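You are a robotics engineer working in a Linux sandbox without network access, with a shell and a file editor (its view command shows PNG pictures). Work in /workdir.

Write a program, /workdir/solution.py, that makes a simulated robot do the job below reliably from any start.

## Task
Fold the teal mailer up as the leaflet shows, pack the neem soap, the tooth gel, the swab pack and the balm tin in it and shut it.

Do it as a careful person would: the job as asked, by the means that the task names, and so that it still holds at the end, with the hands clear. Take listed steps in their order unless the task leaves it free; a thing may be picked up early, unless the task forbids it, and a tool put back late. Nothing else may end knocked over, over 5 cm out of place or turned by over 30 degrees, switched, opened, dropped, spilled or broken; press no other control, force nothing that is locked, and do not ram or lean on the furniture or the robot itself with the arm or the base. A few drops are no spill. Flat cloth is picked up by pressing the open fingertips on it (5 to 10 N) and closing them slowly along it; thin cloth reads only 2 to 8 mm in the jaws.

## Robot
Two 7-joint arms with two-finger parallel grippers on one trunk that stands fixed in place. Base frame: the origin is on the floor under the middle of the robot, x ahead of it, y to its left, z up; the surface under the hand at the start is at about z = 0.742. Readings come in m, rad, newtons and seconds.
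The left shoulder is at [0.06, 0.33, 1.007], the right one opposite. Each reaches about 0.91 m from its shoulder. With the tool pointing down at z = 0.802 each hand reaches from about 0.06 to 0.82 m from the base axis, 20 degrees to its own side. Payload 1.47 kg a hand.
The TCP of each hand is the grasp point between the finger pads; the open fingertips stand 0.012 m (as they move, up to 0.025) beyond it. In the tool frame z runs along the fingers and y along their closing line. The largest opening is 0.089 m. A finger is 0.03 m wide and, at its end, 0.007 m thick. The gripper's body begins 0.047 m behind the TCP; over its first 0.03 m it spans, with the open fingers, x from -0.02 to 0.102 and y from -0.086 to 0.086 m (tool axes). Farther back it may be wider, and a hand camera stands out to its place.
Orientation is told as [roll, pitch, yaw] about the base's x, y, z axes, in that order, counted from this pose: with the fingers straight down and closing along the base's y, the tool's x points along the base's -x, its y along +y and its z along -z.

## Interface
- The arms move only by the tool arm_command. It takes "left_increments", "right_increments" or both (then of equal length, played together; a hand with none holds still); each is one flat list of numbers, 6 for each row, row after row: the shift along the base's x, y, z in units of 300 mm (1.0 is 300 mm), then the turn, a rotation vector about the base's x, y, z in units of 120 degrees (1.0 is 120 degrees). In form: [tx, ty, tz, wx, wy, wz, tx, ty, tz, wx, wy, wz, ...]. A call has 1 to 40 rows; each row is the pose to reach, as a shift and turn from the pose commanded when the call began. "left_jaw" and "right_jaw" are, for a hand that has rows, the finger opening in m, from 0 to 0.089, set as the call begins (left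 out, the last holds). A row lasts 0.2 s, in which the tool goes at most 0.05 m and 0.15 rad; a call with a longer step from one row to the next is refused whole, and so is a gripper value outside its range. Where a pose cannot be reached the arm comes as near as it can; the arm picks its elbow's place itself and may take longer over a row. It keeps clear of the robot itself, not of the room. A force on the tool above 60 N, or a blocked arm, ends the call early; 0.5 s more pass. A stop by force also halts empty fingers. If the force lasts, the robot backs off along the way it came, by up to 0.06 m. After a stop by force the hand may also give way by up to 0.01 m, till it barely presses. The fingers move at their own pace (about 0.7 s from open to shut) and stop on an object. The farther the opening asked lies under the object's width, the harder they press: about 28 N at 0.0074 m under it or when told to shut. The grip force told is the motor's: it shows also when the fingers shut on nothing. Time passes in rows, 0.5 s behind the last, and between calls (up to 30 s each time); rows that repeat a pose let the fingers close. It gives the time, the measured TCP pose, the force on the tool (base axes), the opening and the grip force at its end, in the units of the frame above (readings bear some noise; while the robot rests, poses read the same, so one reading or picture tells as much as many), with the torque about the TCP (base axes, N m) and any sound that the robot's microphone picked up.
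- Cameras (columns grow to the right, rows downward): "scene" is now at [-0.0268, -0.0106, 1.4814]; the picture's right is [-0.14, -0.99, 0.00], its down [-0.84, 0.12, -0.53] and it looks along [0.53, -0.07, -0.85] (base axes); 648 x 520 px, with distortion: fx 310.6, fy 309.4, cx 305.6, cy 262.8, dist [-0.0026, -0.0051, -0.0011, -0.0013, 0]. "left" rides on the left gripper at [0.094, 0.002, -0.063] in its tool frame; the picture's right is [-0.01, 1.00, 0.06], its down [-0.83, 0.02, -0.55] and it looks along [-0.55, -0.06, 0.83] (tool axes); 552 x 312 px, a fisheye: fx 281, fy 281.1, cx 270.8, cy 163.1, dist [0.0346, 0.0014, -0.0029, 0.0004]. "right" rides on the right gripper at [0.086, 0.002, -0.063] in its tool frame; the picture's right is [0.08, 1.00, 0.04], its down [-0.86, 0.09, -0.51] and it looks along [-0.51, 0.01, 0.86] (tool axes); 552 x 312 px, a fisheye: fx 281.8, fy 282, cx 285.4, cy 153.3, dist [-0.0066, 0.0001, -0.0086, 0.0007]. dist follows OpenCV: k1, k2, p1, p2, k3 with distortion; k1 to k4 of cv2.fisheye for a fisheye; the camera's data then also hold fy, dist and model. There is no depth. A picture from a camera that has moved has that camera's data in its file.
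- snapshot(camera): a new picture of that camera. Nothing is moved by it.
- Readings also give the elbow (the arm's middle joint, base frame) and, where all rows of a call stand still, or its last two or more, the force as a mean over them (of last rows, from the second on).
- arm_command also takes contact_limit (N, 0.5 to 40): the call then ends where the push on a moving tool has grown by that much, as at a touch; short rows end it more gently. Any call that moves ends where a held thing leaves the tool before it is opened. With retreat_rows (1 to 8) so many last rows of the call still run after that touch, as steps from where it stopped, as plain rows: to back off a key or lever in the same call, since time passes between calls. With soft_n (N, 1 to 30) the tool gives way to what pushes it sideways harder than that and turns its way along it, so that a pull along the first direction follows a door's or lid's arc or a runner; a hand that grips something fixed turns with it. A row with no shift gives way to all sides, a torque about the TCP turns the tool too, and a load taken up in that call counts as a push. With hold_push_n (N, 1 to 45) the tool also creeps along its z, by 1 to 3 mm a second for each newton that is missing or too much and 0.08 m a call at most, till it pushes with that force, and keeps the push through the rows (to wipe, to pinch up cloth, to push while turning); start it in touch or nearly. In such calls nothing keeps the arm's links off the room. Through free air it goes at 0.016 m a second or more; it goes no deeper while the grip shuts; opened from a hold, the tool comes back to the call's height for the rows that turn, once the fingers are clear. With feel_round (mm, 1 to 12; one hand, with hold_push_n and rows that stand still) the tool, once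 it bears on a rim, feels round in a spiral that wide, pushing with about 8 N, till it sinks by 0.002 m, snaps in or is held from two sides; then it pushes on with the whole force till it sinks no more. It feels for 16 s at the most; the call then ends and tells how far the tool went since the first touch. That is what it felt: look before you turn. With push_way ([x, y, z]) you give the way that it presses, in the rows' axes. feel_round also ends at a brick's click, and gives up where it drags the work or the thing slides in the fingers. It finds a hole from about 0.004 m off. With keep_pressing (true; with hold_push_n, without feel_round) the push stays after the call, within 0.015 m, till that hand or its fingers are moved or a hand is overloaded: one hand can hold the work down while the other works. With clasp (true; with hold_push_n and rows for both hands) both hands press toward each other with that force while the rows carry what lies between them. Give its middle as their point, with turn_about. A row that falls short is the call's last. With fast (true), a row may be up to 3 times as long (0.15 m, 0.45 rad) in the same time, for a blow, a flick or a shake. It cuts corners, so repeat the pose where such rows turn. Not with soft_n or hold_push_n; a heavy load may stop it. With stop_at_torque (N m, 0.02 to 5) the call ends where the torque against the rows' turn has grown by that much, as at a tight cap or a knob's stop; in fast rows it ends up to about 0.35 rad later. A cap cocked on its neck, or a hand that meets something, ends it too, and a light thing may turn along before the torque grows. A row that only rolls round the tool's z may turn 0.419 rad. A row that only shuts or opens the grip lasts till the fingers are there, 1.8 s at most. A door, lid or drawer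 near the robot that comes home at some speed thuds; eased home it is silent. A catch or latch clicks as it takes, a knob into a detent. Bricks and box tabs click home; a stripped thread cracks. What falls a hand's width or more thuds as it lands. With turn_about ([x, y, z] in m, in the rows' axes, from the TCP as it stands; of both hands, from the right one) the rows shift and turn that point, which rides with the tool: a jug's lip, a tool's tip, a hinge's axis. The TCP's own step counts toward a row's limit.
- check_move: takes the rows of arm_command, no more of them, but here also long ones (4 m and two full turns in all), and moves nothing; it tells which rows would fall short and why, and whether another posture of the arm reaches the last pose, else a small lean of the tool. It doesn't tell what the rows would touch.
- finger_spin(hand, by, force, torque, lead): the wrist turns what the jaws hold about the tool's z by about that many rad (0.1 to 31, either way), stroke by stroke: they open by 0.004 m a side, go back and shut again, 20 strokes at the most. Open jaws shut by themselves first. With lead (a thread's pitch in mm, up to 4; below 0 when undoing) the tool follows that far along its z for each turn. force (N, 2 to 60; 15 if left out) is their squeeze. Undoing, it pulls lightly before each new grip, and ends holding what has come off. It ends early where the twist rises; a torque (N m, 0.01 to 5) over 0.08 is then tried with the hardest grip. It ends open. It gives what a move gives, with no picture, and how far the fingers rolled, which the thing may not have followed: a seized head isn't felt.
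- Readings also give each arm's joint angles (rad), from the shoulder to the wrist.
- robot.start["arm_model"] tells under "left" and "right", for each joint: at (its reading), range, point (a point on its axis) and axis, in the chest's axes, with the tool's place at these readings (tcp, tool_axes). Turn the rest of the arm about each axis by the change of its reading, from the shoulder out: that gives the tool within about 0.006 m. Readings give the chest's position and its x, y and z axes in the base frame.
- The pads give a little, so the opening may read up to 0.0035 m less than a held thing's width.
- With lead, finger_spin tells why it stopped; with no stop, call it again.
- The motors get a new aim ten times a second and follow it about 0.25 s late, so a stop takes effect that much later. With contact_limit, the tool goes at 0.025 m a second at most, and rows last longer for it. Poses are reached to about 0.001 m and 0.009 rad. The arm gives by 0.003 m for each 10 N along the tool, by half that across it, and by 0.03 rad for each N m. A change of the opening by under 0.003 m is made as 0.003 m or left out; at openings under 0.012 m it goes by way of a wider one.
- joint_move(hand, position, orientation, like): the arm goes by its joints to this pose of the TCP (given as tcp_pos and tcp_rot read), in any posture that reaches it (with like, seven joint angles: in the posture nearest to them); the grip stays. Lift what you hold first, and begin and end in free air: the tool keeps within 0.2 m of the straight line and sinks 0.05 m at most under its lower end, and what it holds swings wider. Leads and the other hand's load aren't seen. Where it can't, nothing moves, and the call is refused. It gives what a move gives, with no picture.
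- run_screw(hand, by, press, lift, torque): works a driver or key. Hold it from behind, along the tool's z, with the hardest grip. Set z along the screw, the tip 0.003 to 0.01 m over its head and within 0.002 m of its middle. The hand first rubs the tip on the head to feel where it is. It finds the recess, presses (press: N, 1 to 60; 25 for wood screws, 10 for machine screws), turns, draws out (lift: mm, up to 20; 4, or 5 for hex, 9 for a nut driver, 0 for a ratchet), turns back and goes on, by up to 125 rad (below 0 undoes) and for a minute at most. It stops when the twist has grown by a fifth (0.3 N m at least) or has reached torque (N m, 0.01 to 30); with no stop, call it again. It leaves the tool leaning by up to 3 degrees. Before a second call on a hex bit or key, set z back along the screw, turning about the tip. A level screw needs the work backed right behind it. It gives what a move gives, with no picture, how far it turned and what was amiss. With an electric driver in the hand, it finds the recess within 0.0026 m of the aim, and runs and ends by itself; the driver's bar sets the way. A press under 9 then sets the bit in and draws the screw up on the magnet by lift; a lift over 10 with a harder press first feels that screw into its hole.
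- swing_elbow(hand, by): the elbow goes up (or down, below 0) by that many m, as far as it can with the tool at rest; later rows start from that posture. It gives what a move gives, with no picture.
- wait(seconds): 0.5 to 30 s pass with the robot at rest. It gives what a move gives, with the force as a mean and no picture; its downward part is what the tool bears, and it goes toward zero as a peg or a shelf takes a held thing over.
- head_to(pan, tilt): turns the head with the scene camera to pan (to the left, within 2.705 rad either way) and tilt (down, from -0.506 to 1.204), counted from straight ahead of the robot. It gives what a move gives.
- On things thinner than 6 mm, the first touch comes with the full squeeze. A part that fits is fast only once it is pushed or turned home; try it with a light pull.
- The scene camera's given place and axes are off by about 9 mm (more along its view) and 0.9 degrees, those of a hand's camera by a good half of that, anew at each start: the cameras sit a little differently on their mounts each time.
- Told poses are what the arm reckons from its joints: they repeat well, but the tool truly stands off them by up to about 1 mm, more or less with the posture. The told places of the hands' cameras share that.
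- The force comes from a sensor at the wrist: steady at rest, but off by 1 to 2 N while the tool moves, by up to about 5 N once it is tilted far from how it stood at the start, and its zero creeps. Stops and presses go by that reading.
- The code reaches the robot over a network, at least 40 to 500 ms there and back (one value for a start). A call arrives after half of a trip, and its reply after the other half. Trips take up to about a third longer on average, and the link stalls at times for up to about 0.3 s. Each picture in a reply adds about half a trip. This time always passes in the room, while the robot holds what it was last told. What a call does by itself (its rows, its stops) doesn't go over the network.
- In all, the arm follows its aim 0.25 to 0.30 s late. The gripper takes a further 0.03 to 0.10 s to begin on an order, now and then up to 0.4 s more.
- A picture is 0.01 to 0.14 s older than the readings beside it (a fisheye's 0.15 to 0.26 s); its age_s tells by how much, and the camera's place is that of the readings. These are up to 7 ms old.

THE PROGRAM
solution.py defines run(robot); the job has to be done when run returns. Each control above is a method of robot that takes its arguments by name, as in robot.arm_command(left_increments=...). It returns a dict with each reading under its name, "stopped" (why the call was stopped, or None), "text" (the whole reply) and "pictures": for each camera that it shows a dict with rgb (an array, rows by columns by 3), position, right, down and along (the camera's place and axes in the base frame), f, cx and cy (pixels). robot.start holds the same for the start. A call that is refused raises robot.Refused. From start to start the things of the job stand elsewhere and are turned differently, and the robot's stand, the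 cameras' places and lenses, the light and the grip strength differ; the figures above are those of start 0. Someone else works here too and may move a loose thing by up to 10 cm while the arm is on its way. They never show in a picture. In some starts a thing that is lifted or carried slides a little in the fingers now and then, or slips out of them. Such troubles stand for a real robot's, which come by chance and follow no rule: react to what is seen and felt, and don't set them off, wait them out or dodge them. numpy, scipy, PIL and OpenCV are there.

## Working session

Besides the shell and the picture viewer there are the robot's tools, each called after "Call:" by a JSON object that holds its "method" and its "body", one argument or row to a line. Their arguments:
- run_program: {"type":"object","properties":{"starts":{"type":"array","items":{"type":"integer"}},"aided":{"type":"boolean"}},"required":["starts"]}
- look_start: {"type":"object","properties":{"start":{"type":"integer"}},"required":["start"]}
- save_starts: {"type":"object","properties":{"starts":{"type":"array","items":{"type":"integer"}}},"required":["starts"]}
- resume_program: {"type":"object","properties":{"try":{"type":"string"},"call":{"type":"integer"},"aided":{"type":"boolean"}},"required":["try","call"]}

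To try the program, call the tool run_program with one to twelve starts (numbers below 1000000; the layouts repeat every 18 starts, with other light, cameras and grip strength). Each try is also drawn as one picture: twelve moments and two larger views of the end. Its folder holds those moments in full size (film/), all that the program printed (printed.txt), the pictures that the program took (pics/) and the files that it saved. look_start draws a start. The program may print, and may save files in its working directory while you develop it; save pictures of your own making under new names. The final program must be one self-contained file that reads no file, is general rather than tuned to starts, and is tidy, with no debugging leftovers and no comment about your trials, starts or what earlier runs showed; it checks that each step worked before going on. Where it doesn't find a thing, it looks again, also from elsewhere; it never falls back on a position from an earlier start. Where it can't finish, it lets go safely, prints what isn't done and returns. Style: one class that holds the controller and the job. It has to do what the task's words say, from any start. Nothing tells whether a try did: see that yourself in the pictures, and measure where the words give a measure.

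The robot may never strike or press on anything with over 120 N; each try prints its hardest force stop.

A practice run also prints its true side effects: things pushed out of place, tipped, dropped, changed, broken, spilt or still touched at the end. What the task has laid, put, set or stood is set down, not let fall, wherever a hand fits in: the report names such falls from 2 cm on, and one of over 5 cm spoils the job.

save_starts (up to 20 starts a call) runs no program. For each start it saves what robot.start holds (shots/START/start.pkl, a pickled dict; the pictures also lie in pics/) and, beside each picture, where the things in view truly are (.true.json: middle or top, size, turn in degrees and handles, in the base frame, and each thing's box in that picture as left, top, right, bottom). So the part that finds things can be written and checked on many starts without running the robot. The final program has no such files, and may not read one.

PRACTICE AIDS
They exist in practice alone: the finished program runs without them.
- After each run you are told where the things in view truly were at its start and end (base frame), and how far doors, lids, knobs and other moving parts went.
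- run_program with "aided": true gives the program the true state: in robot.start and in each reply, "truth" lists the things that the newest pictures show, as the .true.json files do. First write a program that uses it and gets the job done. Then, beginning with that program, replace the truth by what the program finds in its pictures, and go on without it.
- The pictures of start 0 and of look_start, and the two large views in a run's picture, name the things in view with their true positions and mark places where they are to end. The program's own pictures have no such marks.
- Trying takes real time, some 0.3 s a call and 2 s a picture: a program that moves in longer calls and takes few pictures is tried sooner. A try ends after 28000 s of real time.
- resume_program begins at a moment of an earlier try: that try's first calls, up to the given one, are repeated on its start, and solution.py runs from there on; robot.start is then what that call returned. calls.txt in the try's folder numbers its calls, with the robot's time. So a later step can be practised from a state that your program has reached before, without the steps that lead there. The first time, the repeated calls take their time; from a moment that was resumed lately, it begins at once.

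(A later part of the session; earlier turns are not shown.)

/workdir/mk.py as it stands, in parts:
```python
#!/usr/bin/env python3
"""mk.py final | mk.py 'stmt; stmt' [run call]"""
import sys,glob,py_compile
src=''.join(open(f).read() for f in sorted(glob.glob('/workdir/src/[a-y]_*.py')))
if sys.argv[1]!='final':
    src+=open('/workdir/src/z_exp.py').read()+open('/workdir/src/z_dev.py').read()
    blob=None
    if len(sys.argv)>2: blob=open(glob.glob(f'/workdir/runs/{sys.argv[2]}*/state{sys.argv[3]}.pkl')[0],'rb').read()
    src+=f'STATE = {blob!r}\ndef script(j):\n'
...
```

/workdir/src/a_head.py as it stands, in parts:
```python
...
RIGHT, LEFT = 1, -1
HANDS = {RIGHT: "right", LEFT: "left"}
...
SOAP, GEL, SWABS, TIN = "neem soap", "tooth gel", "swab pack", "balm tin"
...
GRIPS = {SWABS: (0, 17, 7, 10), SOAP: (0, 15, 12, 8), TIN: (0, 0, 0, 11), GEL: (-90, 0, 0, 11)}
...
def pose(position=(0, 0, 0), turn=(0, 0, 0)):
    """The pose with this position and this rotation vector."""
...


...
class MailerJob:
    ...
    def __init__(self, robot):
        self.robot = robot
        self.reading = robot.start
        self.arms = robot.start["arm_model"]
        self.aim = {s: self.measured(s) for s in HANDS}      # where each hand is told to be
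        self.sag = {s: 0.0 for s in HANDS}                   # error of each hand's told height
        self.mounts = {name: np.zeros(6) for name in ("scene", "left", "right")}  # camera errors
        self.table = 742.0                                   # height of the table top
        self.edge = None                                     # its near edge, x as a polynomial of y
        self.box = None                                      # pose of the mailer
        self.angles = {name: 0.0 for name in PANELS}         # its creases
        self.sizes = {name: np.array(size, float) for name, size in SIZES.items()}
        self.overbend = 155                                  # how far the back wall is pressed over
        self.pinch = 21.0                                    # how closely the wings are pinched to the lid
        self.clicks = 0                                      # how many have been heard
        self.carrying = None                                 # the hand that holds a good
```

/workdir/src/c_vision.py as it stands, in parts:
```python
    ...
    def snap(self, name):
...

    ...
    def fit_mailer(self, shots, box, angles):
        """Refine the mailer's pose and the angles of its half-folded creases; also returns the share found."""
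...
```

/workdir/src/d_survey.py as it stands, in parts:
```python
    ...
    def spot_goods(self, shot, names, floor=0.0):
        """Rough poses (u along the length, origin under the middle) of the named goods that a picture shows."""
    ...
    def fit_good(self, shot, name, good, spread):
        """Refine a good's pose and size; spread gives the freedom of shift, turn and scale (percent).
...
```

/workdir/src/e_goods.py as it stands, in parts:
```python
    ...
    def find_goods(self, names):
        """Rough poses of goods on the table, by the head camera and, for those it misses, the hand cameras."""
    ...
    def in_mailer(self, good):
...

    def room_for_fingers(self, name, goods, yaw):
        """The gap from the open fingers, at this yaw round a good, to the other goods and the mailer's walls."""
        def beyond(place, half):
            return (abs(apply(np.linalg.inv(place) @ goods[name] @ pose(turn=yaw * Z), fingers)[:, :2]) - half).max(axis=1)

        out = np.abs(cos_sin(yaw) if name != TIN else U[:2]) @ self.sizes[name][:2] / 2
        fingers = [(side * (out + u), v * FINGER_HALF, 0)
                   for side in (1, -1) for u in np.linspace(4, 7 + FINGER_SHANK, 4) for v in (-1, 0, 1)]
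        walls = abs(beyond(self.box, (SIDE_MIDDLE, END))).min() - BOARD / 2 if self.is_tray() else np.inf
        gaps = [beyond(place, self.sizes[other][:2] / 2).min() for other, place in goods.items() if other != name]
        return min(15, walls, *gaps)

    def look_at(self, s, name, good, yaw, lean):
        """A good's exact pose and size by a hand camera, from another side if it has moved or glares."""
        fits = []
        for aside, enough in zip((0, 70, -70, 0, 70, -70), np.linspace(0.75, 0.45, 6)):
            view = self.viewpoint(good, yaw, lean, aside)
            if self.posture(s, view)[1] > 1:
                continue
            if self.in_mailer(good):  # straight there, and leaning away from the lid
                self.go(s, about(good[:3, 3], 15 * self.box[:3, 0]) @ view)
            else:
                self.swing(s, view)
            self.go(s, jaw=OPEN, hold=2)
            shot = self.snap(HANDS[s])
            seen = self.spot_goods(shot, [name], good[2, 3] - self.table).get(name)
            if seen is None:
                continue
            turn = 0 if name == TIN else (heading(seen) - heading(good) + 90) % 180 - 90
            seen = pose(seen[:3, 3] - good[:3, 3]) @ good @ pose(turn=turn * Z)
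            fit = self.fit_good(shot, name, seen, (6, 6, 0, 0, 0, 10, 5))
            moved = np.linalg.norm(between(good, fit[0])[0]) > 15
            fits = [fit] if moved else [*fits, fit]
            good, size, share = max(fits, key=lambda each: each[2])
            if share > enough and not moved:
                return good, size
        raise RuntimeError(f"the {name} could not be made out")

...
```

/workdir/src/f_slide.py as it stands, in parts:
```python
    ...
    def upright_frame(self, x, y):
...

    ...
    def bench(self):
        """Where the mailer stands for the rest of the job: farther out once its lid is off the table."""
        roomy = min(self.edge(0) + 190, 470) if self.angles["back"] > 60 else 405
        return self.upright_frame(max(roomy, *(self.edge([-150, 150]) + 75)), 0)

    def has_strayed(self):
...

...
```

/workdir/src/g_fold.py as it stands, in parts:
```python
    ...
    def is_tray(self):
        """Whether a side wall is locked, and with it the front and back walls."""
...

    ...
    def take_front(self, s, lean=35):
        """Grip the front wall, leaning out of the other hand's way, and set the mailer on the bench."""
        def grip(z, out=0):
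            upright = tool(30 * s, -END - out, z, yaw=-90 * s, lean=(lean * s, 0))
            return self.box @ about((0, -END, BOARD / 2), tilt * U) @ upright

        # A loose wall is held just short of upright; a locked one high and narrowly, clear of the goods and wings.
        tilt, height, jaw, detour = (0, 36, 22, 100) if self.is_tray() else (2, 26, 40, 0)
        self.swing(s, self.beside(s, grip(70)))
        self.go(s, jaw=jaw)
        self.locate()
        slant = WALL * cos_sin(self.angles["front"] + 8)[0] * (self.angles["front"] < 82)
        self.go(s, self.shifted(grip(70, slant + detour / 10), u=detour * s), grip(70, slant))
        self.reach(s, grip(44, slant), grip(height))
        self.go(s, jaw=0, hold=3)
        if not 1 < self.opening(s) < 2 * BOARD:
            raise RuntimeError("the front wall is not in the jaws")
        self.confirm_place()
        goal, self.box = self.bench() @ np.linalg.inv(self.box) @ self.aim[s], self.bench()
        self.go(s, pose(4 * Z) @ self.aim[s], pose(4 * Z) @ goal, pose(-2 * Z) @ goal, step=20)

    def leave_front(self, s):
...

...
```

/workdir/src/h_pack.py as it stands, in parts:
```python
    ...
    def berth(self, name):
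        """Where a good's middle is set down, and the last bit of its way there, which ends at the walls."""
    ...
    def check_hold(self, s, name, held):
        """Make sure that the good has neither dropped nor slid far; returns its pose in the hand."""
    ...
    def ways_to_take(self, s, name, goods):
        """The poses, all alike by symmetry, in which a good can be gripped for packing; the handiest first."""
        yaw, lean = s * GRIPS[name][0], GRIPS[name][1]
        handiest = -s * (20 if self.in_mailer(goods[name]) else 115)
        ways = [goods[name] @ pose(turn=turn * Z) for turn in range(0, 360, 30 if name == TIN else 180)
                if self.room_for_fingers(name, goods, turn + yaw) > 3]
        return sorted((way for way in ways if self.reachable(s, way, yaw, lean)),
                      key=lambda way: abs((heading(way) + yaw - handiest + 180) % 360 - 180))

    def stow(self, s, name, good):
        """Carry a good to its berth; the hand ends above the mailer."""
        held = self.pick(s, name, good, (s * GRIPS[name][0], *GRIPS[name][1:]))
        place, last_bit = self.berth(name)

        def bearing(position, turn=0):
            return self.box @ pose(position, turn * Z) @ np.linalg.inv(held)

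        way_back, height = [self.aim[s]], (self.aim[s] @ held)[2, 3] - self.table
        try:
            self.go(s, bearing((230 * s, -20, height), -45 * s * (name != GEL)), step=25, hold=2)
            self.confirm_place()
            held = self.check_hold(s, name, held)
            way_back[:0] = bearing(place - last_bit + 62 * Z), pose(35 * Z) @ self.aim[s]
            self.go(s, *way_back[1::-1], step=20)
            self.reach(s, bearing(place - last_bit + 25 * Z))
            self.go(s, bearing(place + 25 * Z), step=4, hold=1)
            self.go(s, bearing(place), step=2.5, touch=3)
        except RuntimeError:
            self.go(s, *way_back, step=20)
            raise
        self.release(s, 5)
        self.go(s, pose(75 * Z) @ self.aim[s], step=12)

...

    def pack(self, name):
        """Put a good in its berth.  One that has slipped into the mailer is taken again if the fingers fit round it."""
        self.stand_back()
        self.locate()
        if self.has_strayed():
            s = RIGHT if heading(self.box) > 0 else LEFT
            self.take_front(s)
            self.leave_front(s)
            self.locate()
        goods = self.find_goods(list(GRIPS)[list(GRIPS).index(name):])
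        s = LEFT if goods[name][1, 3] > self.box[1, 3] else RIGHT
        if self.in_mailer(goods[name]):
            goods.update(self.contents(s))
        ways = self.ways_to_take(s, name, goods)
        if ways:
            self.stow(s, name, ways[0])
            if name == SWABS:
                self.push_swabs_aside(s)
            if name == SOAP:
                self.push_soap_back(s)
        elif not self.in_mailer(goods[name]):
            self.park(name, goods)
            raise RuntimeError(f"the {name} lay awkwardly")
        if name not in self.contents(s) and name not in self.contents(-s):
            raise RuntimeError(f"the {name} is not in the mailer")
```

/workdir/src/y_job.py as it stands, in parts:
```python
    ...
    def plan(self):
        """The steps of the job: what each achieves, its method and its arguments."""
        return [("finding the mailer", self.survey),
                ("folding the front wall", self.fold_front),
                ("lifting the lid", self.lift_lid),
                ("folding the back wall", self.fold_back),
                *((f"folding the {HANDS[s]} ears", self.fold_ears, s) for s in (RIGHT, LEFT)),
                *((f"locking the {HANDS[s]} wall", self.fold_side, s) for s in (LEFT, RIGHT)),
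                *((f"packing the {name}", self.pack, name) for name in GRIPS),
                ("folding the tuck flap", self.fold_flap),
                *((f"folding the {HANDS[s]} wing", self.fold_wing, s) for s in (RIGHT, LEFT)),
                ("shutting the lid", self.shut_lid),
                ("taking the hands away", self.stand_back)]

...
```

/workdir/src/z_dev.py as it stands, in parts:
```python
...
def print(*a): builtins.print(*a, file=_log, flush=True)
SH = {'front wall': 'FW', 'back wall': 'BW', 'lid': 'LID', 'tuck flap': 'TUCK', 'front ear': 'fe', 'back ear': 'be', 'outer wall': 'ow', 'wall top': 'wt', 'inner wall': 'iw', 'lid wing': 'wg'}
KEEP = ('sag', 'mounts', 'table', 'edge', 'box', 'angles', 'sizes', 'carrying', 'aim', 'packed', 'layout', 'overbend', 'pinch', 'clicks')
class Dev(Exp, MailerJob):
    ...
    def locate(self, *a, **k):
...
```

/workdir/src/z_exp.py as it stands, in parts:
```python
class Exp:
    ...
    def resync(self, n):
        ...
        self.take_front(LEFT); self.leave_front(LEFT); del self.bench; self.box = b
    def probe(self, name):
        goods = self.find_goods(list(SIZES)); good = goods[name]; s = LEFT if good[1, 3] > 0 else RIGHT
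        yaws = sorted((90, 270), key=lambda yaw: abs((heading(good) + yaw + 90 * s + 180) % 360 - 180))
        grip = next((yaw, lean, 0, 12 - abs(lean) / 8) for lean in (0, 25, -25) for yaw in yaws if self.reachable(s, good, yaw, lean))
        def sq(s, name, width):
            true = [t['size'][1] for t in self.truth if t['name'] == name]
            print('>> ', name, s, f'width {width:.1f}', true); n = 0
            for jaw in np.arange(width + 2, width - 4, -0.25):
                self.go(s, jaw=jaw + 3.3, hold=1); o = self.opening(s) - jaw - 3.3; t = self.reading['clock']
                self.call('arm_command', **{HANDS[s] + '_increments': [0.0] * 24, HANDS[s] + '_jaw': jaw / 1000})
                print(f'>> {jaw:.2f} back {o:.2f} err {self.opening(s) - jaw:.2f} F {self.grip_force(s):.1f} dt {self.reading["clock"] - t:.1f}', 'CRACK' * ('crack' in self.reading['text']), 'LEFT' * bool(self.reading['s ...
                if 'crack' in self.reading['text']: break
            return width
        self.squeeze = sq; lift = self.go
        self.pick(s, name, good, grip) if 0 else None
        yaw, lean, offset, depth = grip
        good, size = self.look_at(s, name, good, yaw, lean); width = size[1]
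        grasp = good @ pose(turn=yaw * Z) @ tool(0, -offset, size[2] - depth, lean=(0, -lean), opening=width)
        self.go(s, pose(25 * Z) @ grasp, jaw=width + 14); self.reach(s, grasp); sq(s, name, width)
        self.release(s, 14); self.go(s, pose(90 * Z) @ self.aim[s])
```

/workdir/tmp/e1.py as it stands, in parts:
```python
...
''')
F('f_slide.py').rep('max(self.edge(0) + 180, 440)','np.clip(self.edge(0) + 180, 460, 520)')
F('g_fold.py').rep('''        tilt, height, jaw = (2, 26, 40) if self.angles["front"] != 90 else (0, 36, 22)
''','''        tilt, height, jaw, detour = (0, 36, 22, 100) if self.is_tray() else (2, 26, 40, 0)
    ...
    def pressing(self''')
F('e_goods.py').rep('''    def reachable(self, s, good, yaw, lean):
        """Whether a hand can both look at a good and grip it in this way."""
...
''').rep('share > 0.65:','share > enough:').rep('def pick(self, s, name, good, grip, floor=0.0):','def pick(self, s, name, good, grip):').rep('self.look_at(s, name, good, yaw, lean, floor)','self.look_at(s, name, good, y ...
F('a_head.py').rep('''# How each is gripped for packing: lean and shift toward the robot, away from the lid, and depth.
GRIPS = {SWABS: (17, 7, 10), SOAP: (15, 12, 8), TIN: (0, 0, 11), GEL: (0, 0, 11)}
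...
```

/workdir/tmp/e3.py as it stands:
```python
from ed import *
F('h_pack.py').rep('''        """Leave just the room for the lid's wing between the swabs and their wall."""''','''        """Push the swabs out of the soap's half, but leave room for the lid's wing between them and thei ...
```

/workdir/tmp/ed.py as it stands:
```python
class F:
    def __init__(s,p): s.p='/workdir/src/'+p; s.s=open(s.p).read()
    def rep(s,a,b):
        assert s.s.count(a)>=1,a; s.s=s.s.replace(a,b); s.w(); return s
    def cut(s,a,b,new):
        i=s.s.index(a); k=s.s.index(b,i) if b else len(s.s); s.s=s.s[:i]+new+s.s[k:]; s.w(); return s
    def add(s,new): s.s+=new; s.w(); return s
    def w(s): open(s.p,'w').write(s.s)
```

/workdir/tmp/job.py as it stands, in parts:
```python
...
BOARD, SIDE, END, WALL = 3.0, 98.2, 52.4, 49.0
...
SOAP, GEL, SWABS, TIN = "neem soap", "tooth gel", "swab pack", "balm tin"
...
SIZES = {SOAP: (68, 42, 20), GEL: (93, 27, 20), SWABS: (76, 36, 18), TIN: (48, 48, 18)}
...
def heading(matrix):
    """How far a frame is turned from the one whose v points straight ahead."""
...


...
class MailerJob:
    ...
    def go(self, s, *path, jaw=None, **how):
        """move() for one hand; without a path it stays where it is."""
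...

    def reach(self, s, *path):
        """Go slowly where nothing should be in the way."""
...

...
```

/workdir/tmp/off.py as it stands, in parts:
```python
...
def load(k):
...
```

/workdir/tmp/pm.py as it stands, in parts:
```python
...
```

View /workdir/tmp/b.png

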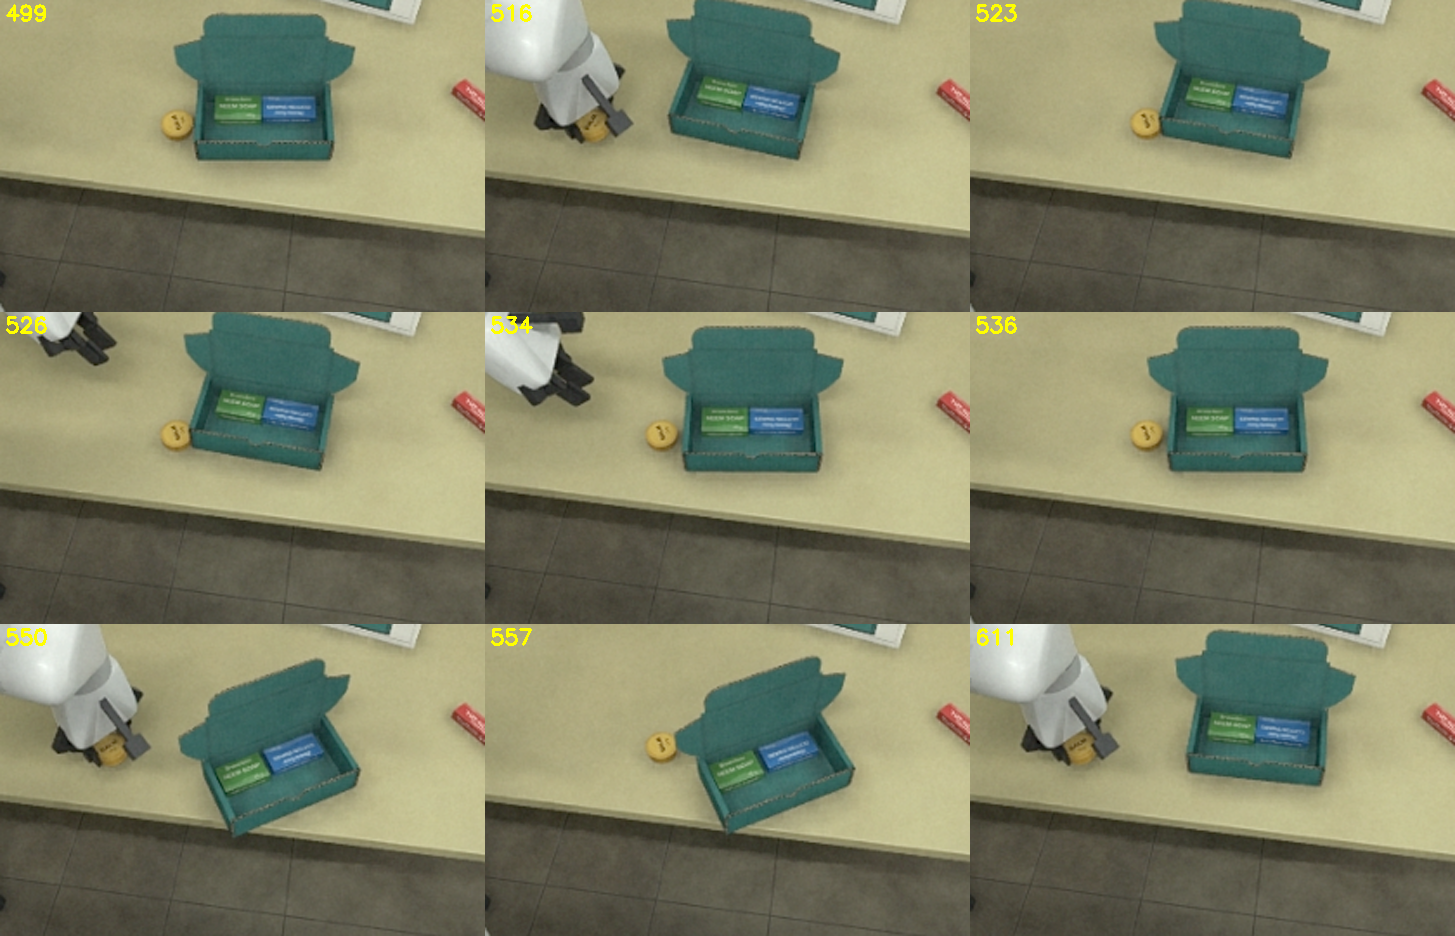

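View /workdir/tmp/a.png

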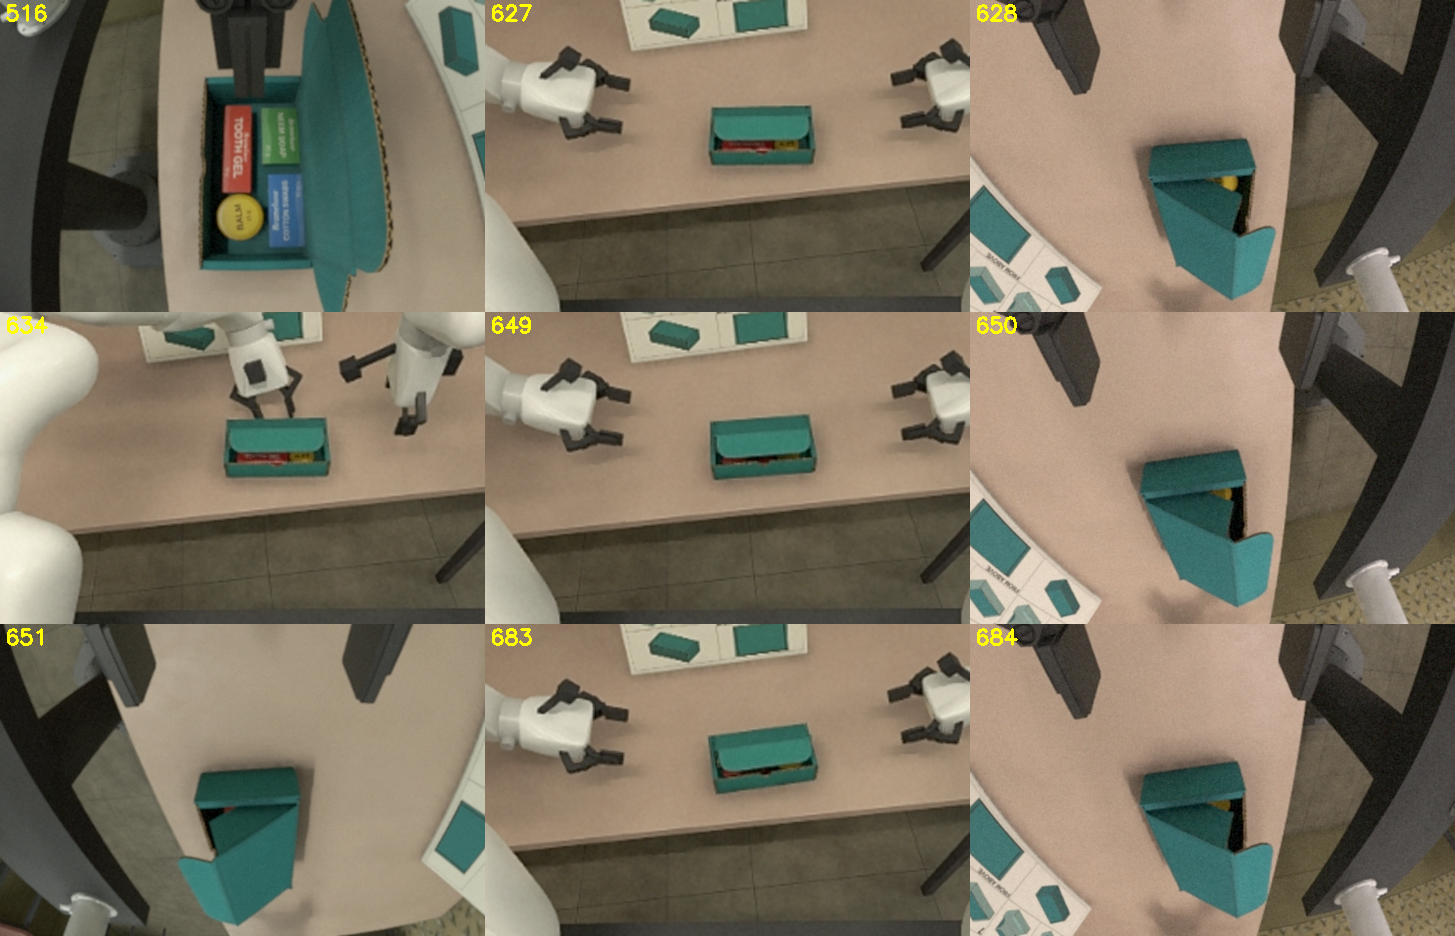

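```bash
cd /workdir/tmp && ls ../runs/076_start310/pics | grep png | awk -F_ '$1>335 && $1<520' | tr '\n' ' '; cat ../runs/076_start310/pics/516_left.json | head -c 600; echo; python3 - <<'E'
import json,glob
for k in (4,22,202,220,238):
    for f in glob.glob(f'/workdir/shots/{k}/pics/000_scene.true.json'):
        print(k,[(t['name'],t['size']) for t in json.load(open(f))['things'] if t['name'] in('swab pack','neem soap','balm tin','tooth gel')])
E
cat t10.py; python3 t10.py 070; grep -n "def snap" -A14 ../src/c_vision.py
```

```text
367_scene.png 368_right.png 369_left.png 372_scene.png 373_scene.png 376_right.png 405_scene.png 406_right.png 421_right.png 424_scene.png 425_scene.png 428_left.png 437_scene.png 438_left.png 453_left.png 456_scene.png 457_scene.png 460_right.png 469_scene.png 470_right.png 479_right.png 482_scene.png 483_scene.png 486_left.png 506_scene.png 507_left.png 516_left.png {"position": [0.4627, -0.0498, 1.0297], "right": [-0.9997, -0.0031, 0.0226], "down": [0.0022, 0.9739, 0.2272], "along": [-0.0227, 0.2272, -0.9736], "f": 257.8, "cx": 271.3, "cy": 146.6, "fy": 257.9, "dist": [0.067, 0.0096, -0.0049, 0.0009], "model": "fisheye", "age_s": 0.213}
4 [('neem soap', [0.066, 0.041, 0.019]), ('tooth gel', [0.1, 0.029, 0.019]), ('swab pack', [0.077, 0.037, 0.019]), ('balm tin', [0.048, 0.048, 0.019])]
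202 [('neem soap', [0.066, 0.041, 0.019]), ('tooth gel', [0.1, 0.029, 0.019]), ('swab pack', [0.077, 0.037, 0.019]), ('balm tin', [0.048, 0.048, 0.019])]
220 [('neem soap', [0.066, 0.041, 0.019]), ('tooth gel', [0.1, 0.029, 0.019]), ('swab pack', [0.077, 0.037, 0.019]), ('balm tin', [0.048, 0.048, 0.019])]
238 [('neem soap', [0.066, 0.041, 0.019]), ('tooth gel', [0.1, 0.029, 0.019]), ('swab pack', [0.077, 0.037, 0.019]), ('balm tin', [0.048, 0.048, 0.019])]
from t4 import *
for run in sorted(os.path.basename(d) for p in sys.argv[1:] for d in glob.glob(f'/workdir/runs/{p}*')):
    m=marks(run)
    if 'pack tooth gel' not in m: continue
    n=m['pack tooth gel']; T={}
    for f in sorted(glob.glob(f'/workdir/runs/{run}/s[0-9]*_*.pkl')):
        if n-2<=int(os.path.basename(f)[1:4])<=n+6:
            for t in pickle.load(open(f,'rb'))['truth'] or []: T[t['name']]=t
    try:
        M=T['teal mailer']; tb=pose(np.array(M['centre'])*1000,M['yaw']*Z); o=f'{run:12s}'
        for g in (SWABS,SOAP,TIN,GEL):
            t=T[g]; L=np.linalg.inv(tb)@pose(np.array(t['centre'])*1000,t['yaw']*Z); sz=np.array(t['size'])*1000
            h=(sz[:2] if g==TIN else abs(L[:2,:3])@sz)/2
            o+=f' | {g[:4]} u{L[0,3]-h[0]:4.0f}{L[0,3]+h[0]:4.0f} v{L[1,3]-h[1]:4.0f}{L[1,3]+h[1]:4.0f}'
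        print(o,[round(T[f'teal mailer {s} inner wall']['now']) for s in ('left','right') if f'teal mailer {s} inner wall' in T])
    except KeyError as e: print(run,'no',e)
070_start109 | swab u   4  76 v  15  49 | neem u -74  -2 v   4  48 | balm u  26  72 v -42   6 | toot u -71  15 v -33  -7 [88, 88]
070_start110 | swab u   5  76 v  16  51 | neem u -75  -9 v  10  51 | balm u  28  74 v -40   6 | toot u -75  20 v -37  -9 [87, 86]
070_start113 | swab u  -1  78 v  13  51 | neem u -75  -4 v   3  48 | balm u  22  72 v -44   6 | toot u -78  17 v -36  -5 [87, 87]
070_start114 | swab u   3  76 v  17  52 | neem u -76 -11 v   9  49 | balm u  27  74 v -40   7 | toot u -71  19 v -36 -10 [87, 87]
070_start115 | swab u   2  79 v  13  50 | neem u -73  -7 v  10  51 | balm u  24  74 v -47   3 | toot u -73  15 v -37  -8 [87, 87]
070_start116 | swab u  -0  79 v  10  49 | neem u -76  -6 v   3  46 | balm u  29  74 v -41   4 | toot u -73  20 v -38  -7 [86, 87]
070_start119 | swab u  -2  78 v  14  52 | neem u -76  -6 v   7  51 | balm u  28  72 v -40   6 | toot u -69  17 v -37 -11 [89, 89]
070_start122 | swab u   4  79 v  13  49 | neem u -74  -6 v   9  51 | balm u  27  74 v -39   8 | toot u -71  22 v -37  -8 [87, 87]
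070_start123 | swab u   4  75 v  16  51 | neem u -76  -9 v   9  50 | balm u  22  73 v -40  11 | toot u -78  20 v -36  -7 [87, 87]
070_start21  | swab u  -2  80 v  12  51 | neem u -74  -3 v   3  48 | balm u  26  74 v -45   3 | toot u -73  16 v -35  -8 [88, 87]
070_start22  | swab u   2  80 v  14  52 | neem u -74  -8 v   8  50 | balm u  25  73 v -43   5 | toot u -79  21 v -34  -6 [87, 87]
3:    def snap(self, name):
4-        shot = dict(self.robot.snapshot(camera=name)["pictures"][name], name=name)
5-        shot["rgb"] = cv2.GaussianBlur(shot["rgb"].astype(np.float32) / 255, (0, 0), 0.7)
6-        shot["pose"] = pose(1000 * np.array(shot["position"]))
7-        shot["pose"][:3, :3] = np.transpose([shot["right"], shot["down"], shot["along"]])
8-        return shot
9-
10-    def camera(self, shot, mounts=None):
11-        error = (mounts or self.mounts)[shot["name"]]
12-        return shot["pose"] @ pose(error[:3], error[3:])
13-
14-    @staticmethod
15-    def project(shot, camera, points):
16-        x, y, z = np.moveaxis(apply(np.linalg.inv(camera), points), -1, 0)
17-        k = shot["dist"]
```

```bash
cd /workdir/tmp && cat > t21.py <<'E'
from off import *
def mk(run,table):
    j,T=load(int(run.split('start')[1])%18); j.table=table or j.table
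    for k in j.angles:
        if k not in('floor','lid','flap',('wing',1),('wing',-1)): j.angles[k]=90
    for g in SIZES:
        if g in T: j.sizes[g]=np.array(T[g]['size'])*1000
    j.box=j.upright_frame(470,0); j.edge=np.poly1d([0,300]); return j
def pic(j,run,n):
    f=glob.glob(f'/workdir/runs/{run}/pics/{n:03d}_*.png')[0]; name=f.split('_')[-1][:-4]
    d=json.load(open(f[:-4]+'.json')); d['rgb']=cv2.imread(f)[...,::-1]; j.robot.pics={name:d}; return j.snap(name)
def show(j,run,n):
    shot=pic(j,run,n); 
    j.box,_,sh=max((j.fit_mailer([shot],b,j.angles) for b in (j.box,j.upright_frame(shot['pose'][0,3]+8,0))),key=lambda r:r[2]); o=f'{run} {n} {j.box[:2,3].round()} {heading(j.box):.1f} {sh:.2f}'
    for name,good in j.spot_goods(shot,SIZES,BOARD).items():
        good,sz,s=j.fit_good(shot,name,good,(6,6,0,0,0,10,0)); L=np.linalg.inv(j.box)@good
        h=(sz[:2] if name==TIN else abs(L[:2,:3])@sz)/2
        if abs(L[0,3])<100: o+=f' | {name[:4]} u{L[0,3]-h[0]:4.0f}{L[0,3]+h[0]:4.0f} v{L[1,3]-h[1]:4.0f}{L[1,3]+h[1]:4.0f}'
    print(o)
if __name__=='__main__':
    run=sys.argv[1]; j=mk(run,None)
    for n in sys.argv[2:]: show(j,run,int(n))
E
python3 t21.py 076_start310 421 453 479 516; sed -n 376,421p ../runs/076_start310/calls.txt | awk '{printf "%s:%s ",$1,$2}'; python3 pm.py 076_start310 3 376 406 421
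```

```text
076_start310 421 [479.   7.] -0.5 0.35 | swab u   2  80 v  12  50
076_start310 453 [471.   8.] 0.6 0.39 | neem u -77 -11 v  10  51 | swab u   4  81 v  14  51
076_start310 479 [471.  12.] 1.9 0.27 | neem u -74  -6 v  15  59 | swab u   4  82 v  16  56 | balm u  24  72 v -37  11
076_start310 516 [465.   7.] 0.5 0.46 | neem u -77 -11 v   8  49 | toot u -79  21 v -35  -4 | swab u   4  81 v  13  50 | balm u  25  73 v -41   7
376:695.1 377:696.4 378:697.6 379:699.0 380:700.4 381:704.3 382:704.4 383:706.4 384:707.9 385:708.0 386:708.4 387:711.8 388:713.0 389:713.1 390:714.2 391:715.8 392:717.4 393:718.8 394:720.3 395:721.9 396:723.3 397:728.0 398:728.1 399:728.5 400:731.5 401:733.8 402:735.0 403:737.6 404:739.0 405:741.0 406:744.5 407:748.1 408:749.3 409:750.5 410:751.7 411:753.1 412:756.2 413:760.0 414:760.1 415:762.2 416:764.5 417:764.6 418:764.9 419:767.6 420:769.4 421:769.5 
```

View /workdir/tmp/a.png

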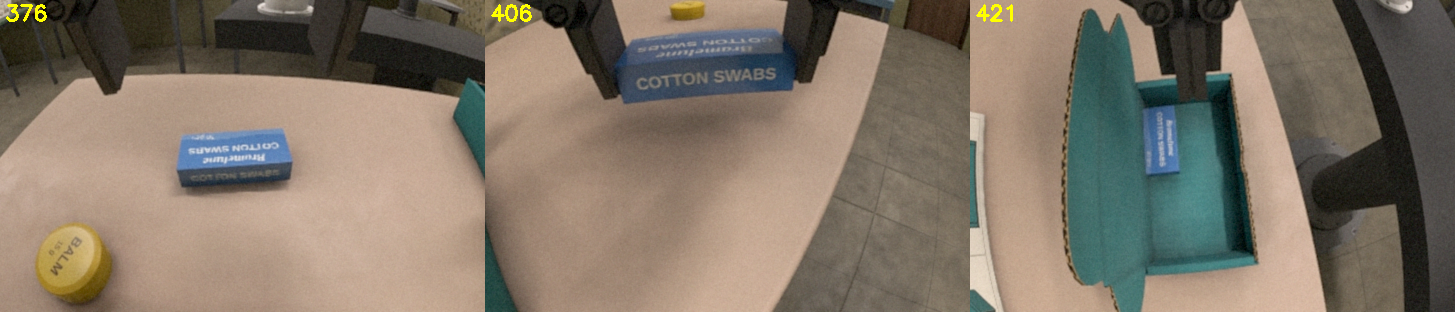

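```bash
cd /workdir/tmp && python3 - <<'E'
from ed import F
F('a_head.py').rep('''        self.overbend = 155 ''','''        self.aside = 0.0                                     # how far to the left the mailer is to stand
        self.overbend = 155 ''')
F('f_slide.py').rep('''+ 75)), 0)''','''+ 75)), self.aside)''')
F('e_goods.py').rep('''    def room_for_fingers''','''    def near_lid(self, good):
        return self.is_tray() and abs((np.linalg.inv(self.box) @ good)[0, 3]) < 270

    def room_for_fingers''').rep('''            if self.in_mailer(good):  # straight there''','''            if self.near_lid(good):  # straight there''')
F('h_pack.py').rep('''(20 if self.in_mailer(goods[name]) else 115)''','''(20 if self.near_lid(goods[name]) else 115)''').cut('''        way_back, height =''','''            self.reach(s, bearing(place - last_bit + 25''','''        way_back, height = [self.aim[s]], (self.aim[s] @ held)[2, 3] - self.table
        waiting = partial(bearing, (230 * s, -20, height), -45 * s * (name != GEL))
        try:
            self.go(s, waiting(), step=25, hold=2)
            self.locate()
            held = self.check_hold(s, name, held)
            way_back[:0] = bearing(place - last_bit + 62 * Z), pose(35 * Z) @ waiting()
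            self.go(s, *way_back[1::-1], step=20)
''').cut('''    def pack(self, name):''','''        s = LEFT if goods[name]''','''    def reseat(self, aside=0.0):
        """See that the open mailer stands on the bench, or this far to its left; True if it had to be moved."""
        self.aside = aside
        self.locate()
        if not self.has_strayed():
            return False
        s = RIGHT if heading(self.box) > 0 else LEFT
        self.take_front(s)
        self.leave_front(s)
        self.locate()
        return True

    def pack(self, name):
        """Put a good in its berth.  One that has slipped into the mailer is taken again if the fingers fit round it."""
        names = list(GRIPS)[list(GRIPS).index(name):]
        goods = self.find_goods(names)
        self.locate()
        # The mailer makes way for the hand if the good lies close beside it.
        y = goods[name][1, 3]
        if self.reseat(0 if self.in_mailer(goods[name]) else -np.sign(y) * np.clip(220 - abs(y), 0, 110)):
            goods = self.find_goods(names)
''')
F('y_job.py').rep('''                ("folding the tuck flap"''','''                ("setting the mailer straight", self.reseat),
                ("folding the tuck flap"''')
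F('z_dev.py').rep("'overbend', 'pinch'","'aside', 'overbend', 'pinch'")
F('z_exp.py').cut('    def probe','',"""    def tray(self, n, **more):
        self.resync(n)
        for k in self.angles:
            if k not in ('floor', 'lid', 'flap', ('wing', 1), ('wing', -1)): self.angles[k] = 90
        if 'wings' in more: self.angles.update({('wing', s): more['wings'] for s in HANDS}); del more['wings']
        self.angles.update(more); self.box = self.bench()
""")
E
sed -n 1,58p ../src/i_shut.py; ls ../runs/076_start306/pics | grep png | sed 's/.png//; s/_scene/s/; s/_left/l/; s/_right/r/' | head -90 | tr '\n' ' '; cd ..; ./mk.py 'survey()'
```

```text
    # ------------------------------------------------------------------ the lid

    def fold_flap(self):
        """The right hand takes the tuck flap from the side and rolls it forward.

        It is not overbent: its spring against the front wall is what keeps the lid shut.
        """
        def grip(angle, u=68):
            return self.box @ about(crease, angle * U) @ tool(u, crease[1], crease[2] + 34, yaw=90, lean=(89, 0))

        self.inspect({"flap": 2, "lid": 2}, {"flap": 30, "lid": 2}, {"flap": 60, "lid": 2})
        crease, start = apply(self.panel_poses(np.eye(4), self.angles)["flap"], (0, FLAP[0][1], 0)), int(self.angles["flap"])
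        self.take_front(LEFT)
        self.go(RIGHT, pose(70 * Z) @ self.aim[RIGHT], jaw=40)
        self.swing(RIGHT, grip(start, 230))
        self.go(RIGHT, grip(start, 110))
        self.reach(RIGHT, grip(start))
        self.go(RIGHT, jaw=0, hold=3)
        if not 1 < self.opening(RIGHT) < 2 * BOARD:
            raise RuntimeError("the tuck flap is not in the jaws")
        self.go(RIGHT, *map(grip, range(start, 106, 5)), hold=DWELL)
        self.go(RIGHT, *map(grip, range(95, 55, -5)))
        self.go(RIGHT, jaw=30, hold=2)
        self.go(RIGHT, grip(60, 230))
        self.leave_front(LEFT)
        self.inspect({"flap": 60, "lid": 2}, {"flap": 2, "lid": 2})
        if self.angles["flap"] < 45:
            raise RuntimeError("the tuck flap does not stay folded")

    def fold_wing(self, s):
        """Push a wing round with one finger, then pinch it against the lid."""
        def fingers(u, ahead, opening=40):
            return (self.box @ about((0, END, RIM), tilt * U)
                    @ tool(s * u, END - ahead + opening / 2, 104, yaw=-90 * s, lean=(89 * s, 0), opening=opening))

        def arc(angle):
            c, n = cos_sin(angle)
            return fingers(WING[0][0] + 34 * c + 1.5 * n, 34 * n - 1.5 * c - FINGER_TIP)

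        tilt = self.angles["lid"] * (self.angles["lid"] > 7)
        self.take_front(-s, lean=35 + tilt)
        self.come_in(s, fingers(160, -30), fingers(121, -25), jaw=40)
        self.go(s, *map(arc, range(10, 91, 10)), step=10, hold=1)
        self.go(s, fingers(72, 28), fingers(60, 21), fingers(46, 18), step=5, hold=1)
        # The jaws close before the hand follows: a wing that is let spring back jams between them.
        for u, opening in ((44, 33), (42, 27), (40, self.pinch)):
            self.go(s, jaw=opening, hold=1)
            self.go(s, fingers(u, self.pinch - 2, opening))
        jammed = self.opening(s) > self.pinch + 2.5
        self.go(s, hold=0 if jammed else DWELL)
        self.go(s, fingers(46, 58, 62), jaw=62, step=5, hold=2)
        self.withdraw(s, fingers(135, 58, 62))
        self.leave_front(-s)
        self.inspect({("wing", s): 89}, {("wing", s): 45}, {("wing", s): 2})
        if jammed or self.angles["wing", s] < 78:
            raise RuntimeError(f"the {HANDS[s]} wing does not stay folded")

000l 000r 000s 005s 014r 017r 021r 031l 035l 038l 041s 042s 043s 044s 047r 075s 076s 079l 094s 095s 098l 124s 135s 136s 147s 148s 152s 164s 167s 171s 178s 182s 200s 201r 202l 206s 228s 229r 230l 233s 237s 254s 255r 256l 259s 263s 280s 281r 282l 285s 289s 327s 328r 329l 332s 336s 369s 370r 371l 374s 375s 378r 409s 410r 425r 428s 429s 432r 440s 441r 456r 459s 460s 463l 476s 477s 480l 488s 489l 498l 501s 502s 505l 527s 528l 537l 542s 543r 544l 547s 
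```

Call:
{"method": "run_program", "body": {
  "starts": [309,310],
  "aided": true
}}

```text
start 309: the program ran to its end; ended at 58 s after 33 calls; force stops 0; side effects: none; picture: runs/077_start309/film.png
truly, at the start (base frame, m): teal mailer middle [0.452, 0.055, 0.734], turned -78.0 degrees; neem soap middle [0.404, -0.347, 0.742], turned 142.0 degrees; teal mailer inside top [0.456, 0.056, 0.736], turned -78.0 degrees; tooth gel middle [0.389, -0.229, 0.743], turned 40.0 degrees; swab pack middle [0.589, 0.31, 0.742], turned -95.0 degrees; balm tin middle [0.431, 0.344, 0.742], turned 116.0 degrees; teal mailer left inner wall middle [0.414, 0.229, 0.734], turned to 0.0 degrees (shut 90.0, open 0.0); teal mailer left wall top middle [0.419, 0.202, 0.734], turned to 0.0 degrees (shut 90.0, open 0.0); teal mailer left outer wall middle [0.425, 0.175, 0.734], turned to 0.0 degrees (shut 90.0, open 0.0); teal mailer left back ear middle [0.501, 0.186, 0.734], turned to 0.0 degrees (shut 90.0, open 0.0); teal mailer left front ear middle [0.353, 0.154, 0.734], turned to -0.0 degrees (shut 90.0, open 0.0); teal mailer left lid wing middle [0.579, 0.19, 0.734], turned to 0.0 degrees (shut 90.0, open 0.0); teal mailer right inner wall middle [0.49, -0.119, 0.734], turned to 0.0 degrees (shut 90.0, open 0.0); teal mailer right wall top middle [0.484, -0.092, 0.734], turned to 0.0 degrees (shut 90.0, open 0.0); teal mailer right front ear middle [0.403, -0.076, 0.734], turned to -0.0 degrees (shut 90.0, open 0.0); teal mailer right outer wall middle [0.478, -0.065, 0.734], turned to -0.0 degrees (shut 90.0, open 0.0)
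truly, at the end (base frame, m): teal mailer middle [0.454, 0.056, 0.734], turned -78.0 degrees; neem soap middle [0.404, -0.347, 0.742], turned 142.0 degrees; teal mailer inside top [0.457, 0.057, 0.736], turned -78.0 degrees; tooth gel middle [0.389, -0.229, 0.743], turned 40.0 degrees; swab pack middle [0.589, 0.31, 0.742], turned -95.0 degrees; balm tin middle [0.431, 0.344, 0.742], turned 116.0 degrees; teal mailer left inner wall middle [0.415, 0.23, 0.735], turned to -0.0 degrees (shut 90.0, open 0.0); teal mailer left wall top middle [0.421, 0.203, 0.735], turned to -0.0 degrees (shut 90.0, open 0.0); teal mailer left outer wall middle [0.427, 0.176, 0.735], turned to 0.0 degrees (shut 90.0, open 0.0); teal mailer left front ear middle [0.354, 0.155, 0.735], turned to 0.0 degrees (shut 90.0, open 0.0); teal mailer left back ear middle [0.502, 0.187, 0.735], turned to 0.0 degrees (shut 90.0, open 0.0); teal mailer left lid wing middle [0.581, 0.191, 0.735], turned to 0.0 degrees (shut 90.0, open 0.0); teal mailer right inner wall middle [0.492, -0.118, 0.735], turned to -0.0 degrees (shut 90.0, open 0.0); teal mailer right front ear middle [0.405, -0.075, 0.735], turned to 0.0 degrees (shut 90.0, open 0.0); teal mailer right wall top middle [0.486, -0.091, 0.735], turned to -0.0 degrees (shut 90.0, open 0.0); teal mailer front wall middle [0.379, 0.04, 0.735], turned to 0.0 degrees (shut 90.0, open 0.0)
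truly, parts that move: teal mailer left inner wall turns from 90 (shut) to 0 (open) degrees: 0 at the start, 0 to 0 on the way, -0 at the end; teal mailer left wall top turns from 90 (shut) to 0 (open) degrees: 0 at the start, 0 to 0 on the way, -0 at the end; teal mailer left outer wall turns from 90 (shut) to 0 (open) degrees: 0 at the start, 0 to 0 on the way, 0 at the end; teal mailer left back ear turns from 90 (shut) to 0 (open) degrees: 0 at the start, 0 to 0 on the way, 0 at the end; teal mailer left front ear turns from 90 (shut) to 0 (open) degrees: -0 at the start, -0 to -0 on the way, 0 at the end; teal mailer left lid wing turns from 90 (shut) to 0 (open) degrees: 0 at the start, 0 to 0 on the way, 0 at the end; teal mailer right inner wall turns from 90 (shut) to 0 (open) degrees: 0 at the start, 0 to 0 on the way, -0 at the end; teal mailer right wall top turns from 90 (shut) to 0 (open) degrees: 0 at the start, 0 to 0 on the way, -0 at the end

start 310: the program ran to its end; ended at 57 s after 33 calls; force stops 0; side effects: none; picture: runs/077_start310/film.png
truly, at the start (base frame, m): teal mailer middle [0.47, 0.182, 0.736], turned -113.0 degrees; neem soap middle [0.35, 0.383, 0.744], turned 89.0 degrees; teal mailer inside top [0.474, 0.181, 0.738], turned -113.0 degrees; tooth gel middle [0.529, 0.421, 0.745], turned -54.0 degrees; swab pack middle [0.599, -0.207, 0.744], turned -73.0 degrees; balm tin middle [0.551, -0.117, 0.744], turned -9.0 degrees; teal mailer right inner wall middle [0.401, 0.018, 0.736], turned to 0.0 degrees (shut 90.0, open 0.0); teal mailer right back ear middle [0.494, 0.045, 0.736], turned to 0.0 degrees (shut 90.0, open 0.0); teal mailer right wall top middle [0.411, 0.043, 0.736], turned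 to 0.0 degrees (shut 90.0, open 0.0); teal mailer right outer wall middle [0.422, 0.069, 0.736], turned to 0.0 degrees (shut 90.0, open 0.0); teal mailer right lid wing middle [0.571, 0.026, 0.736], turned to 0.0 degrees (shut 90.0, open 0.0); teal mailer right front ear middle [0.355, 0.104, 0.736], turned to -0.0 degrees (shut 90.0, open 0.0); teal mailer left front ear middle [0.446, 0.32, 0.736], turned to -0.0 degrees (shut 90.0, open 0.0); teal mailer back wall middle [0.541, 0.152, 0.736], turned to -0.0 degrees (shut 90.0, open 0.0); teal mailer left inner wall middle [0.54, 0.346, 0.736], turned to 0.0 degrees (shut 90.0, open 0.0); teal mailer left wall top middle [0.529, 0.321, 0.736], turned to 0.0 degrees (shut 90.0, open 0.0)
truly, at the end (base frame, m): teal mailer middle [0.47, 0.182, 0.736], turned -113.0 degrees; neem soap middle [0.35, 0.383, 0.744], turned 89.0 degrees; teal mailer inside top [0.474, 0.181, 0.738], turned -113.0 degrees; tooth gel middle [0.529, 0.421, 0.745], turned -54.0 degrees; swab pack middle [0.599, -0.207, 0.744], turned -73.0 degrees; balm tin middle [0.551, -0.117, 0.744], turned -9.0 degrees; teal mailer left front ear middle [0.446, 0.32, 0.736], turned to -0.0 degrees (shut 90.0, open 0.0); teal mailer front wall middle [0.399, 0.212, 0.736], turned to 0.0 degrees (shut 90.0, open 0.0); teal mailer left wall top middle [0.529, 0.321, 0.736], turned to -0.0 degrees (shut 90.0, open 0.0); teal mailer left outer wall middle [0.518, 0.296, 0.736], turned to -0.0 degrees (shut 90.0, open 0.0); teal mailer left inner wall middle [0.54, 0.346, 0.736], turned to -0.0 degrees (shut 90.0, open 0.0); teal mailer left back ear middle [0.586, 0.261, 0.736], turned to 0.0 degrees (shut 90.0, open 0.0); teal mailer right front ear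 middle [0.355, 0.104, 0.736], turned to -0.0 degrees (shut 90.0, open 0.0); teal mailer back wall middle [0.541, 0.152, 0.736], turned to -0.0 degrees (shut 90.0, open 0.0); teal mailer right outer wall middle [0.422, 0.069, 0.736], turned to 0.0 degrees (shut 90.0, open 0.0); teal mailer left lid wing middle [0.652, 0.219, 0.736], turned to 0.0 degrees (shut 90.0, open 0.0)
truly, parts that move: teal mailer right inner wall turns from 90 (shut) to 0 (open) degrees: 0 at the start, 0 to 0 on the way, -0 at the end; teal mailer right back ear turns from 90 (shut) to 0 (open) degrees: 0 at the start, 0 to 0 on the way, 0 at the end; teal mailer right wall top turns from 90 (shut) to 0 (open) degrees: 0 at the start, 0 to 0 on the way, -0 at the end; teal mailer right outer wall turns from 90 (shut) to 0 (open) degrees: 0 at the start, 0 to 0 on the way, 0 at the end; teal mailer right lid wing turns from 90 (shut) to 0 (open) degrees: 0 at the start, 0 to 0 on the way, 0 at the end; teal mailer right front ear turns from 90 (shut) to 0 (open) degrees: -0 at the start, -0 to -0 on the way, -0 at the end; teal mailer left front ear turns from 90 (shut) to 0 (open) degrees: -0 at the start, -0 to -0 on the way, -0 at the end; teal mailer back wall turns from 90 (shut) to 0 (open) degrees: -0 at the start, -0 to -0 on the way, -0 at the end
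```

```bash
cd /workdir/tmp && python3 - <<'E'
from ed import F
f=F('g_fold.py')
if 'for z in (4, 2, 0, -1, -2)' not in f.s:
    f.rep('''pose(4 * Z) @ goal, pose(-2 * Z) @ goal, step=20)''','''*(pose(z * Z) @ goal for z in (4, 2, 0, -1, -2)), step=20)''')
E
cd ..; sed -n 168,176p runs/076_start306/calls.txt | tr '\n' ' '; grep -h -B1 -A1 -m1 "lift_lid:" runs/070_start{108,109,110,113}/log.txt | cut -c1-120; ./mk.py 'tray(607, wings=89, flap=60, lid=2); shut_lid()' 077_start310 33
```

```text
168 287.9 s joint_move 169 289.8 s joint_move 170 291.6 s arm_command 171 291.7 s snapshot 172 291.8 s snapshot 173 291.9 s snapshot 174 295.4 s joint_move 175 296.6 s arm_command 176 299.0 s arm_command 137 take_front:965 arm_c L[-28.4,-53.3,25.9]F[0,0,5]w3g20 M[1,1,2]y0t0 
138 lift_lid:986 arm_c L[-45.9,-53.4,65.7]F[1,2,1]w3g20 M[-10,1,52]y0t20 FW=86 Liw=4 Low=7 Lwt=5
139 lift_lid:987 joint R[200.0,200.6,129.9]F[0,0,2]w0g19 
--
109 take_front:965 arm_c L[-28.9,-51.9,25.4]F[0,0,2]w3g25 M[3,1,1]y-1t0 
110 lift_lid:986 arm_c L[-45.9,-53.1,65.6]F[0,0,0]w3g25 M[-7,0,53]y-1t20 FW=86 Liw=4 Low=7 Lwt=4
111 lift_lid:987 joint R[199.7,199.8,129.8]F[-1,-1,0]w0g22 
--
158 take_front:965 arm_c L[-29.2,-53.7,25.8]F[1,0,3]w3g25 
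159 lift_lid:986 arm_c L[-46.0,-54.6,65.3]F[0,0,0]w3g25 M[-9,-2,51]y0t20 Liw=3 Low=8 Lwt=4
160 lift_lid:987 joint R[200.2,200.2,129.8]F[0,0,0]w0g22 
--
164 take_front:965 arm_c L[-29.6,-53.3,25.5]F[1,0,3]w3g20 
165 lift_lid:986 arm_c L[-46.0,-53.8,65.4]F[1,0,0]w3g20 M[-10,0,51]y0t20 FW=86 Liw=3 Low=8 Lwt=4
166 lift_lid:987 joint R[200.4,199.8,129.3]F[-1,1,0]w0g18 Lbe=2
```

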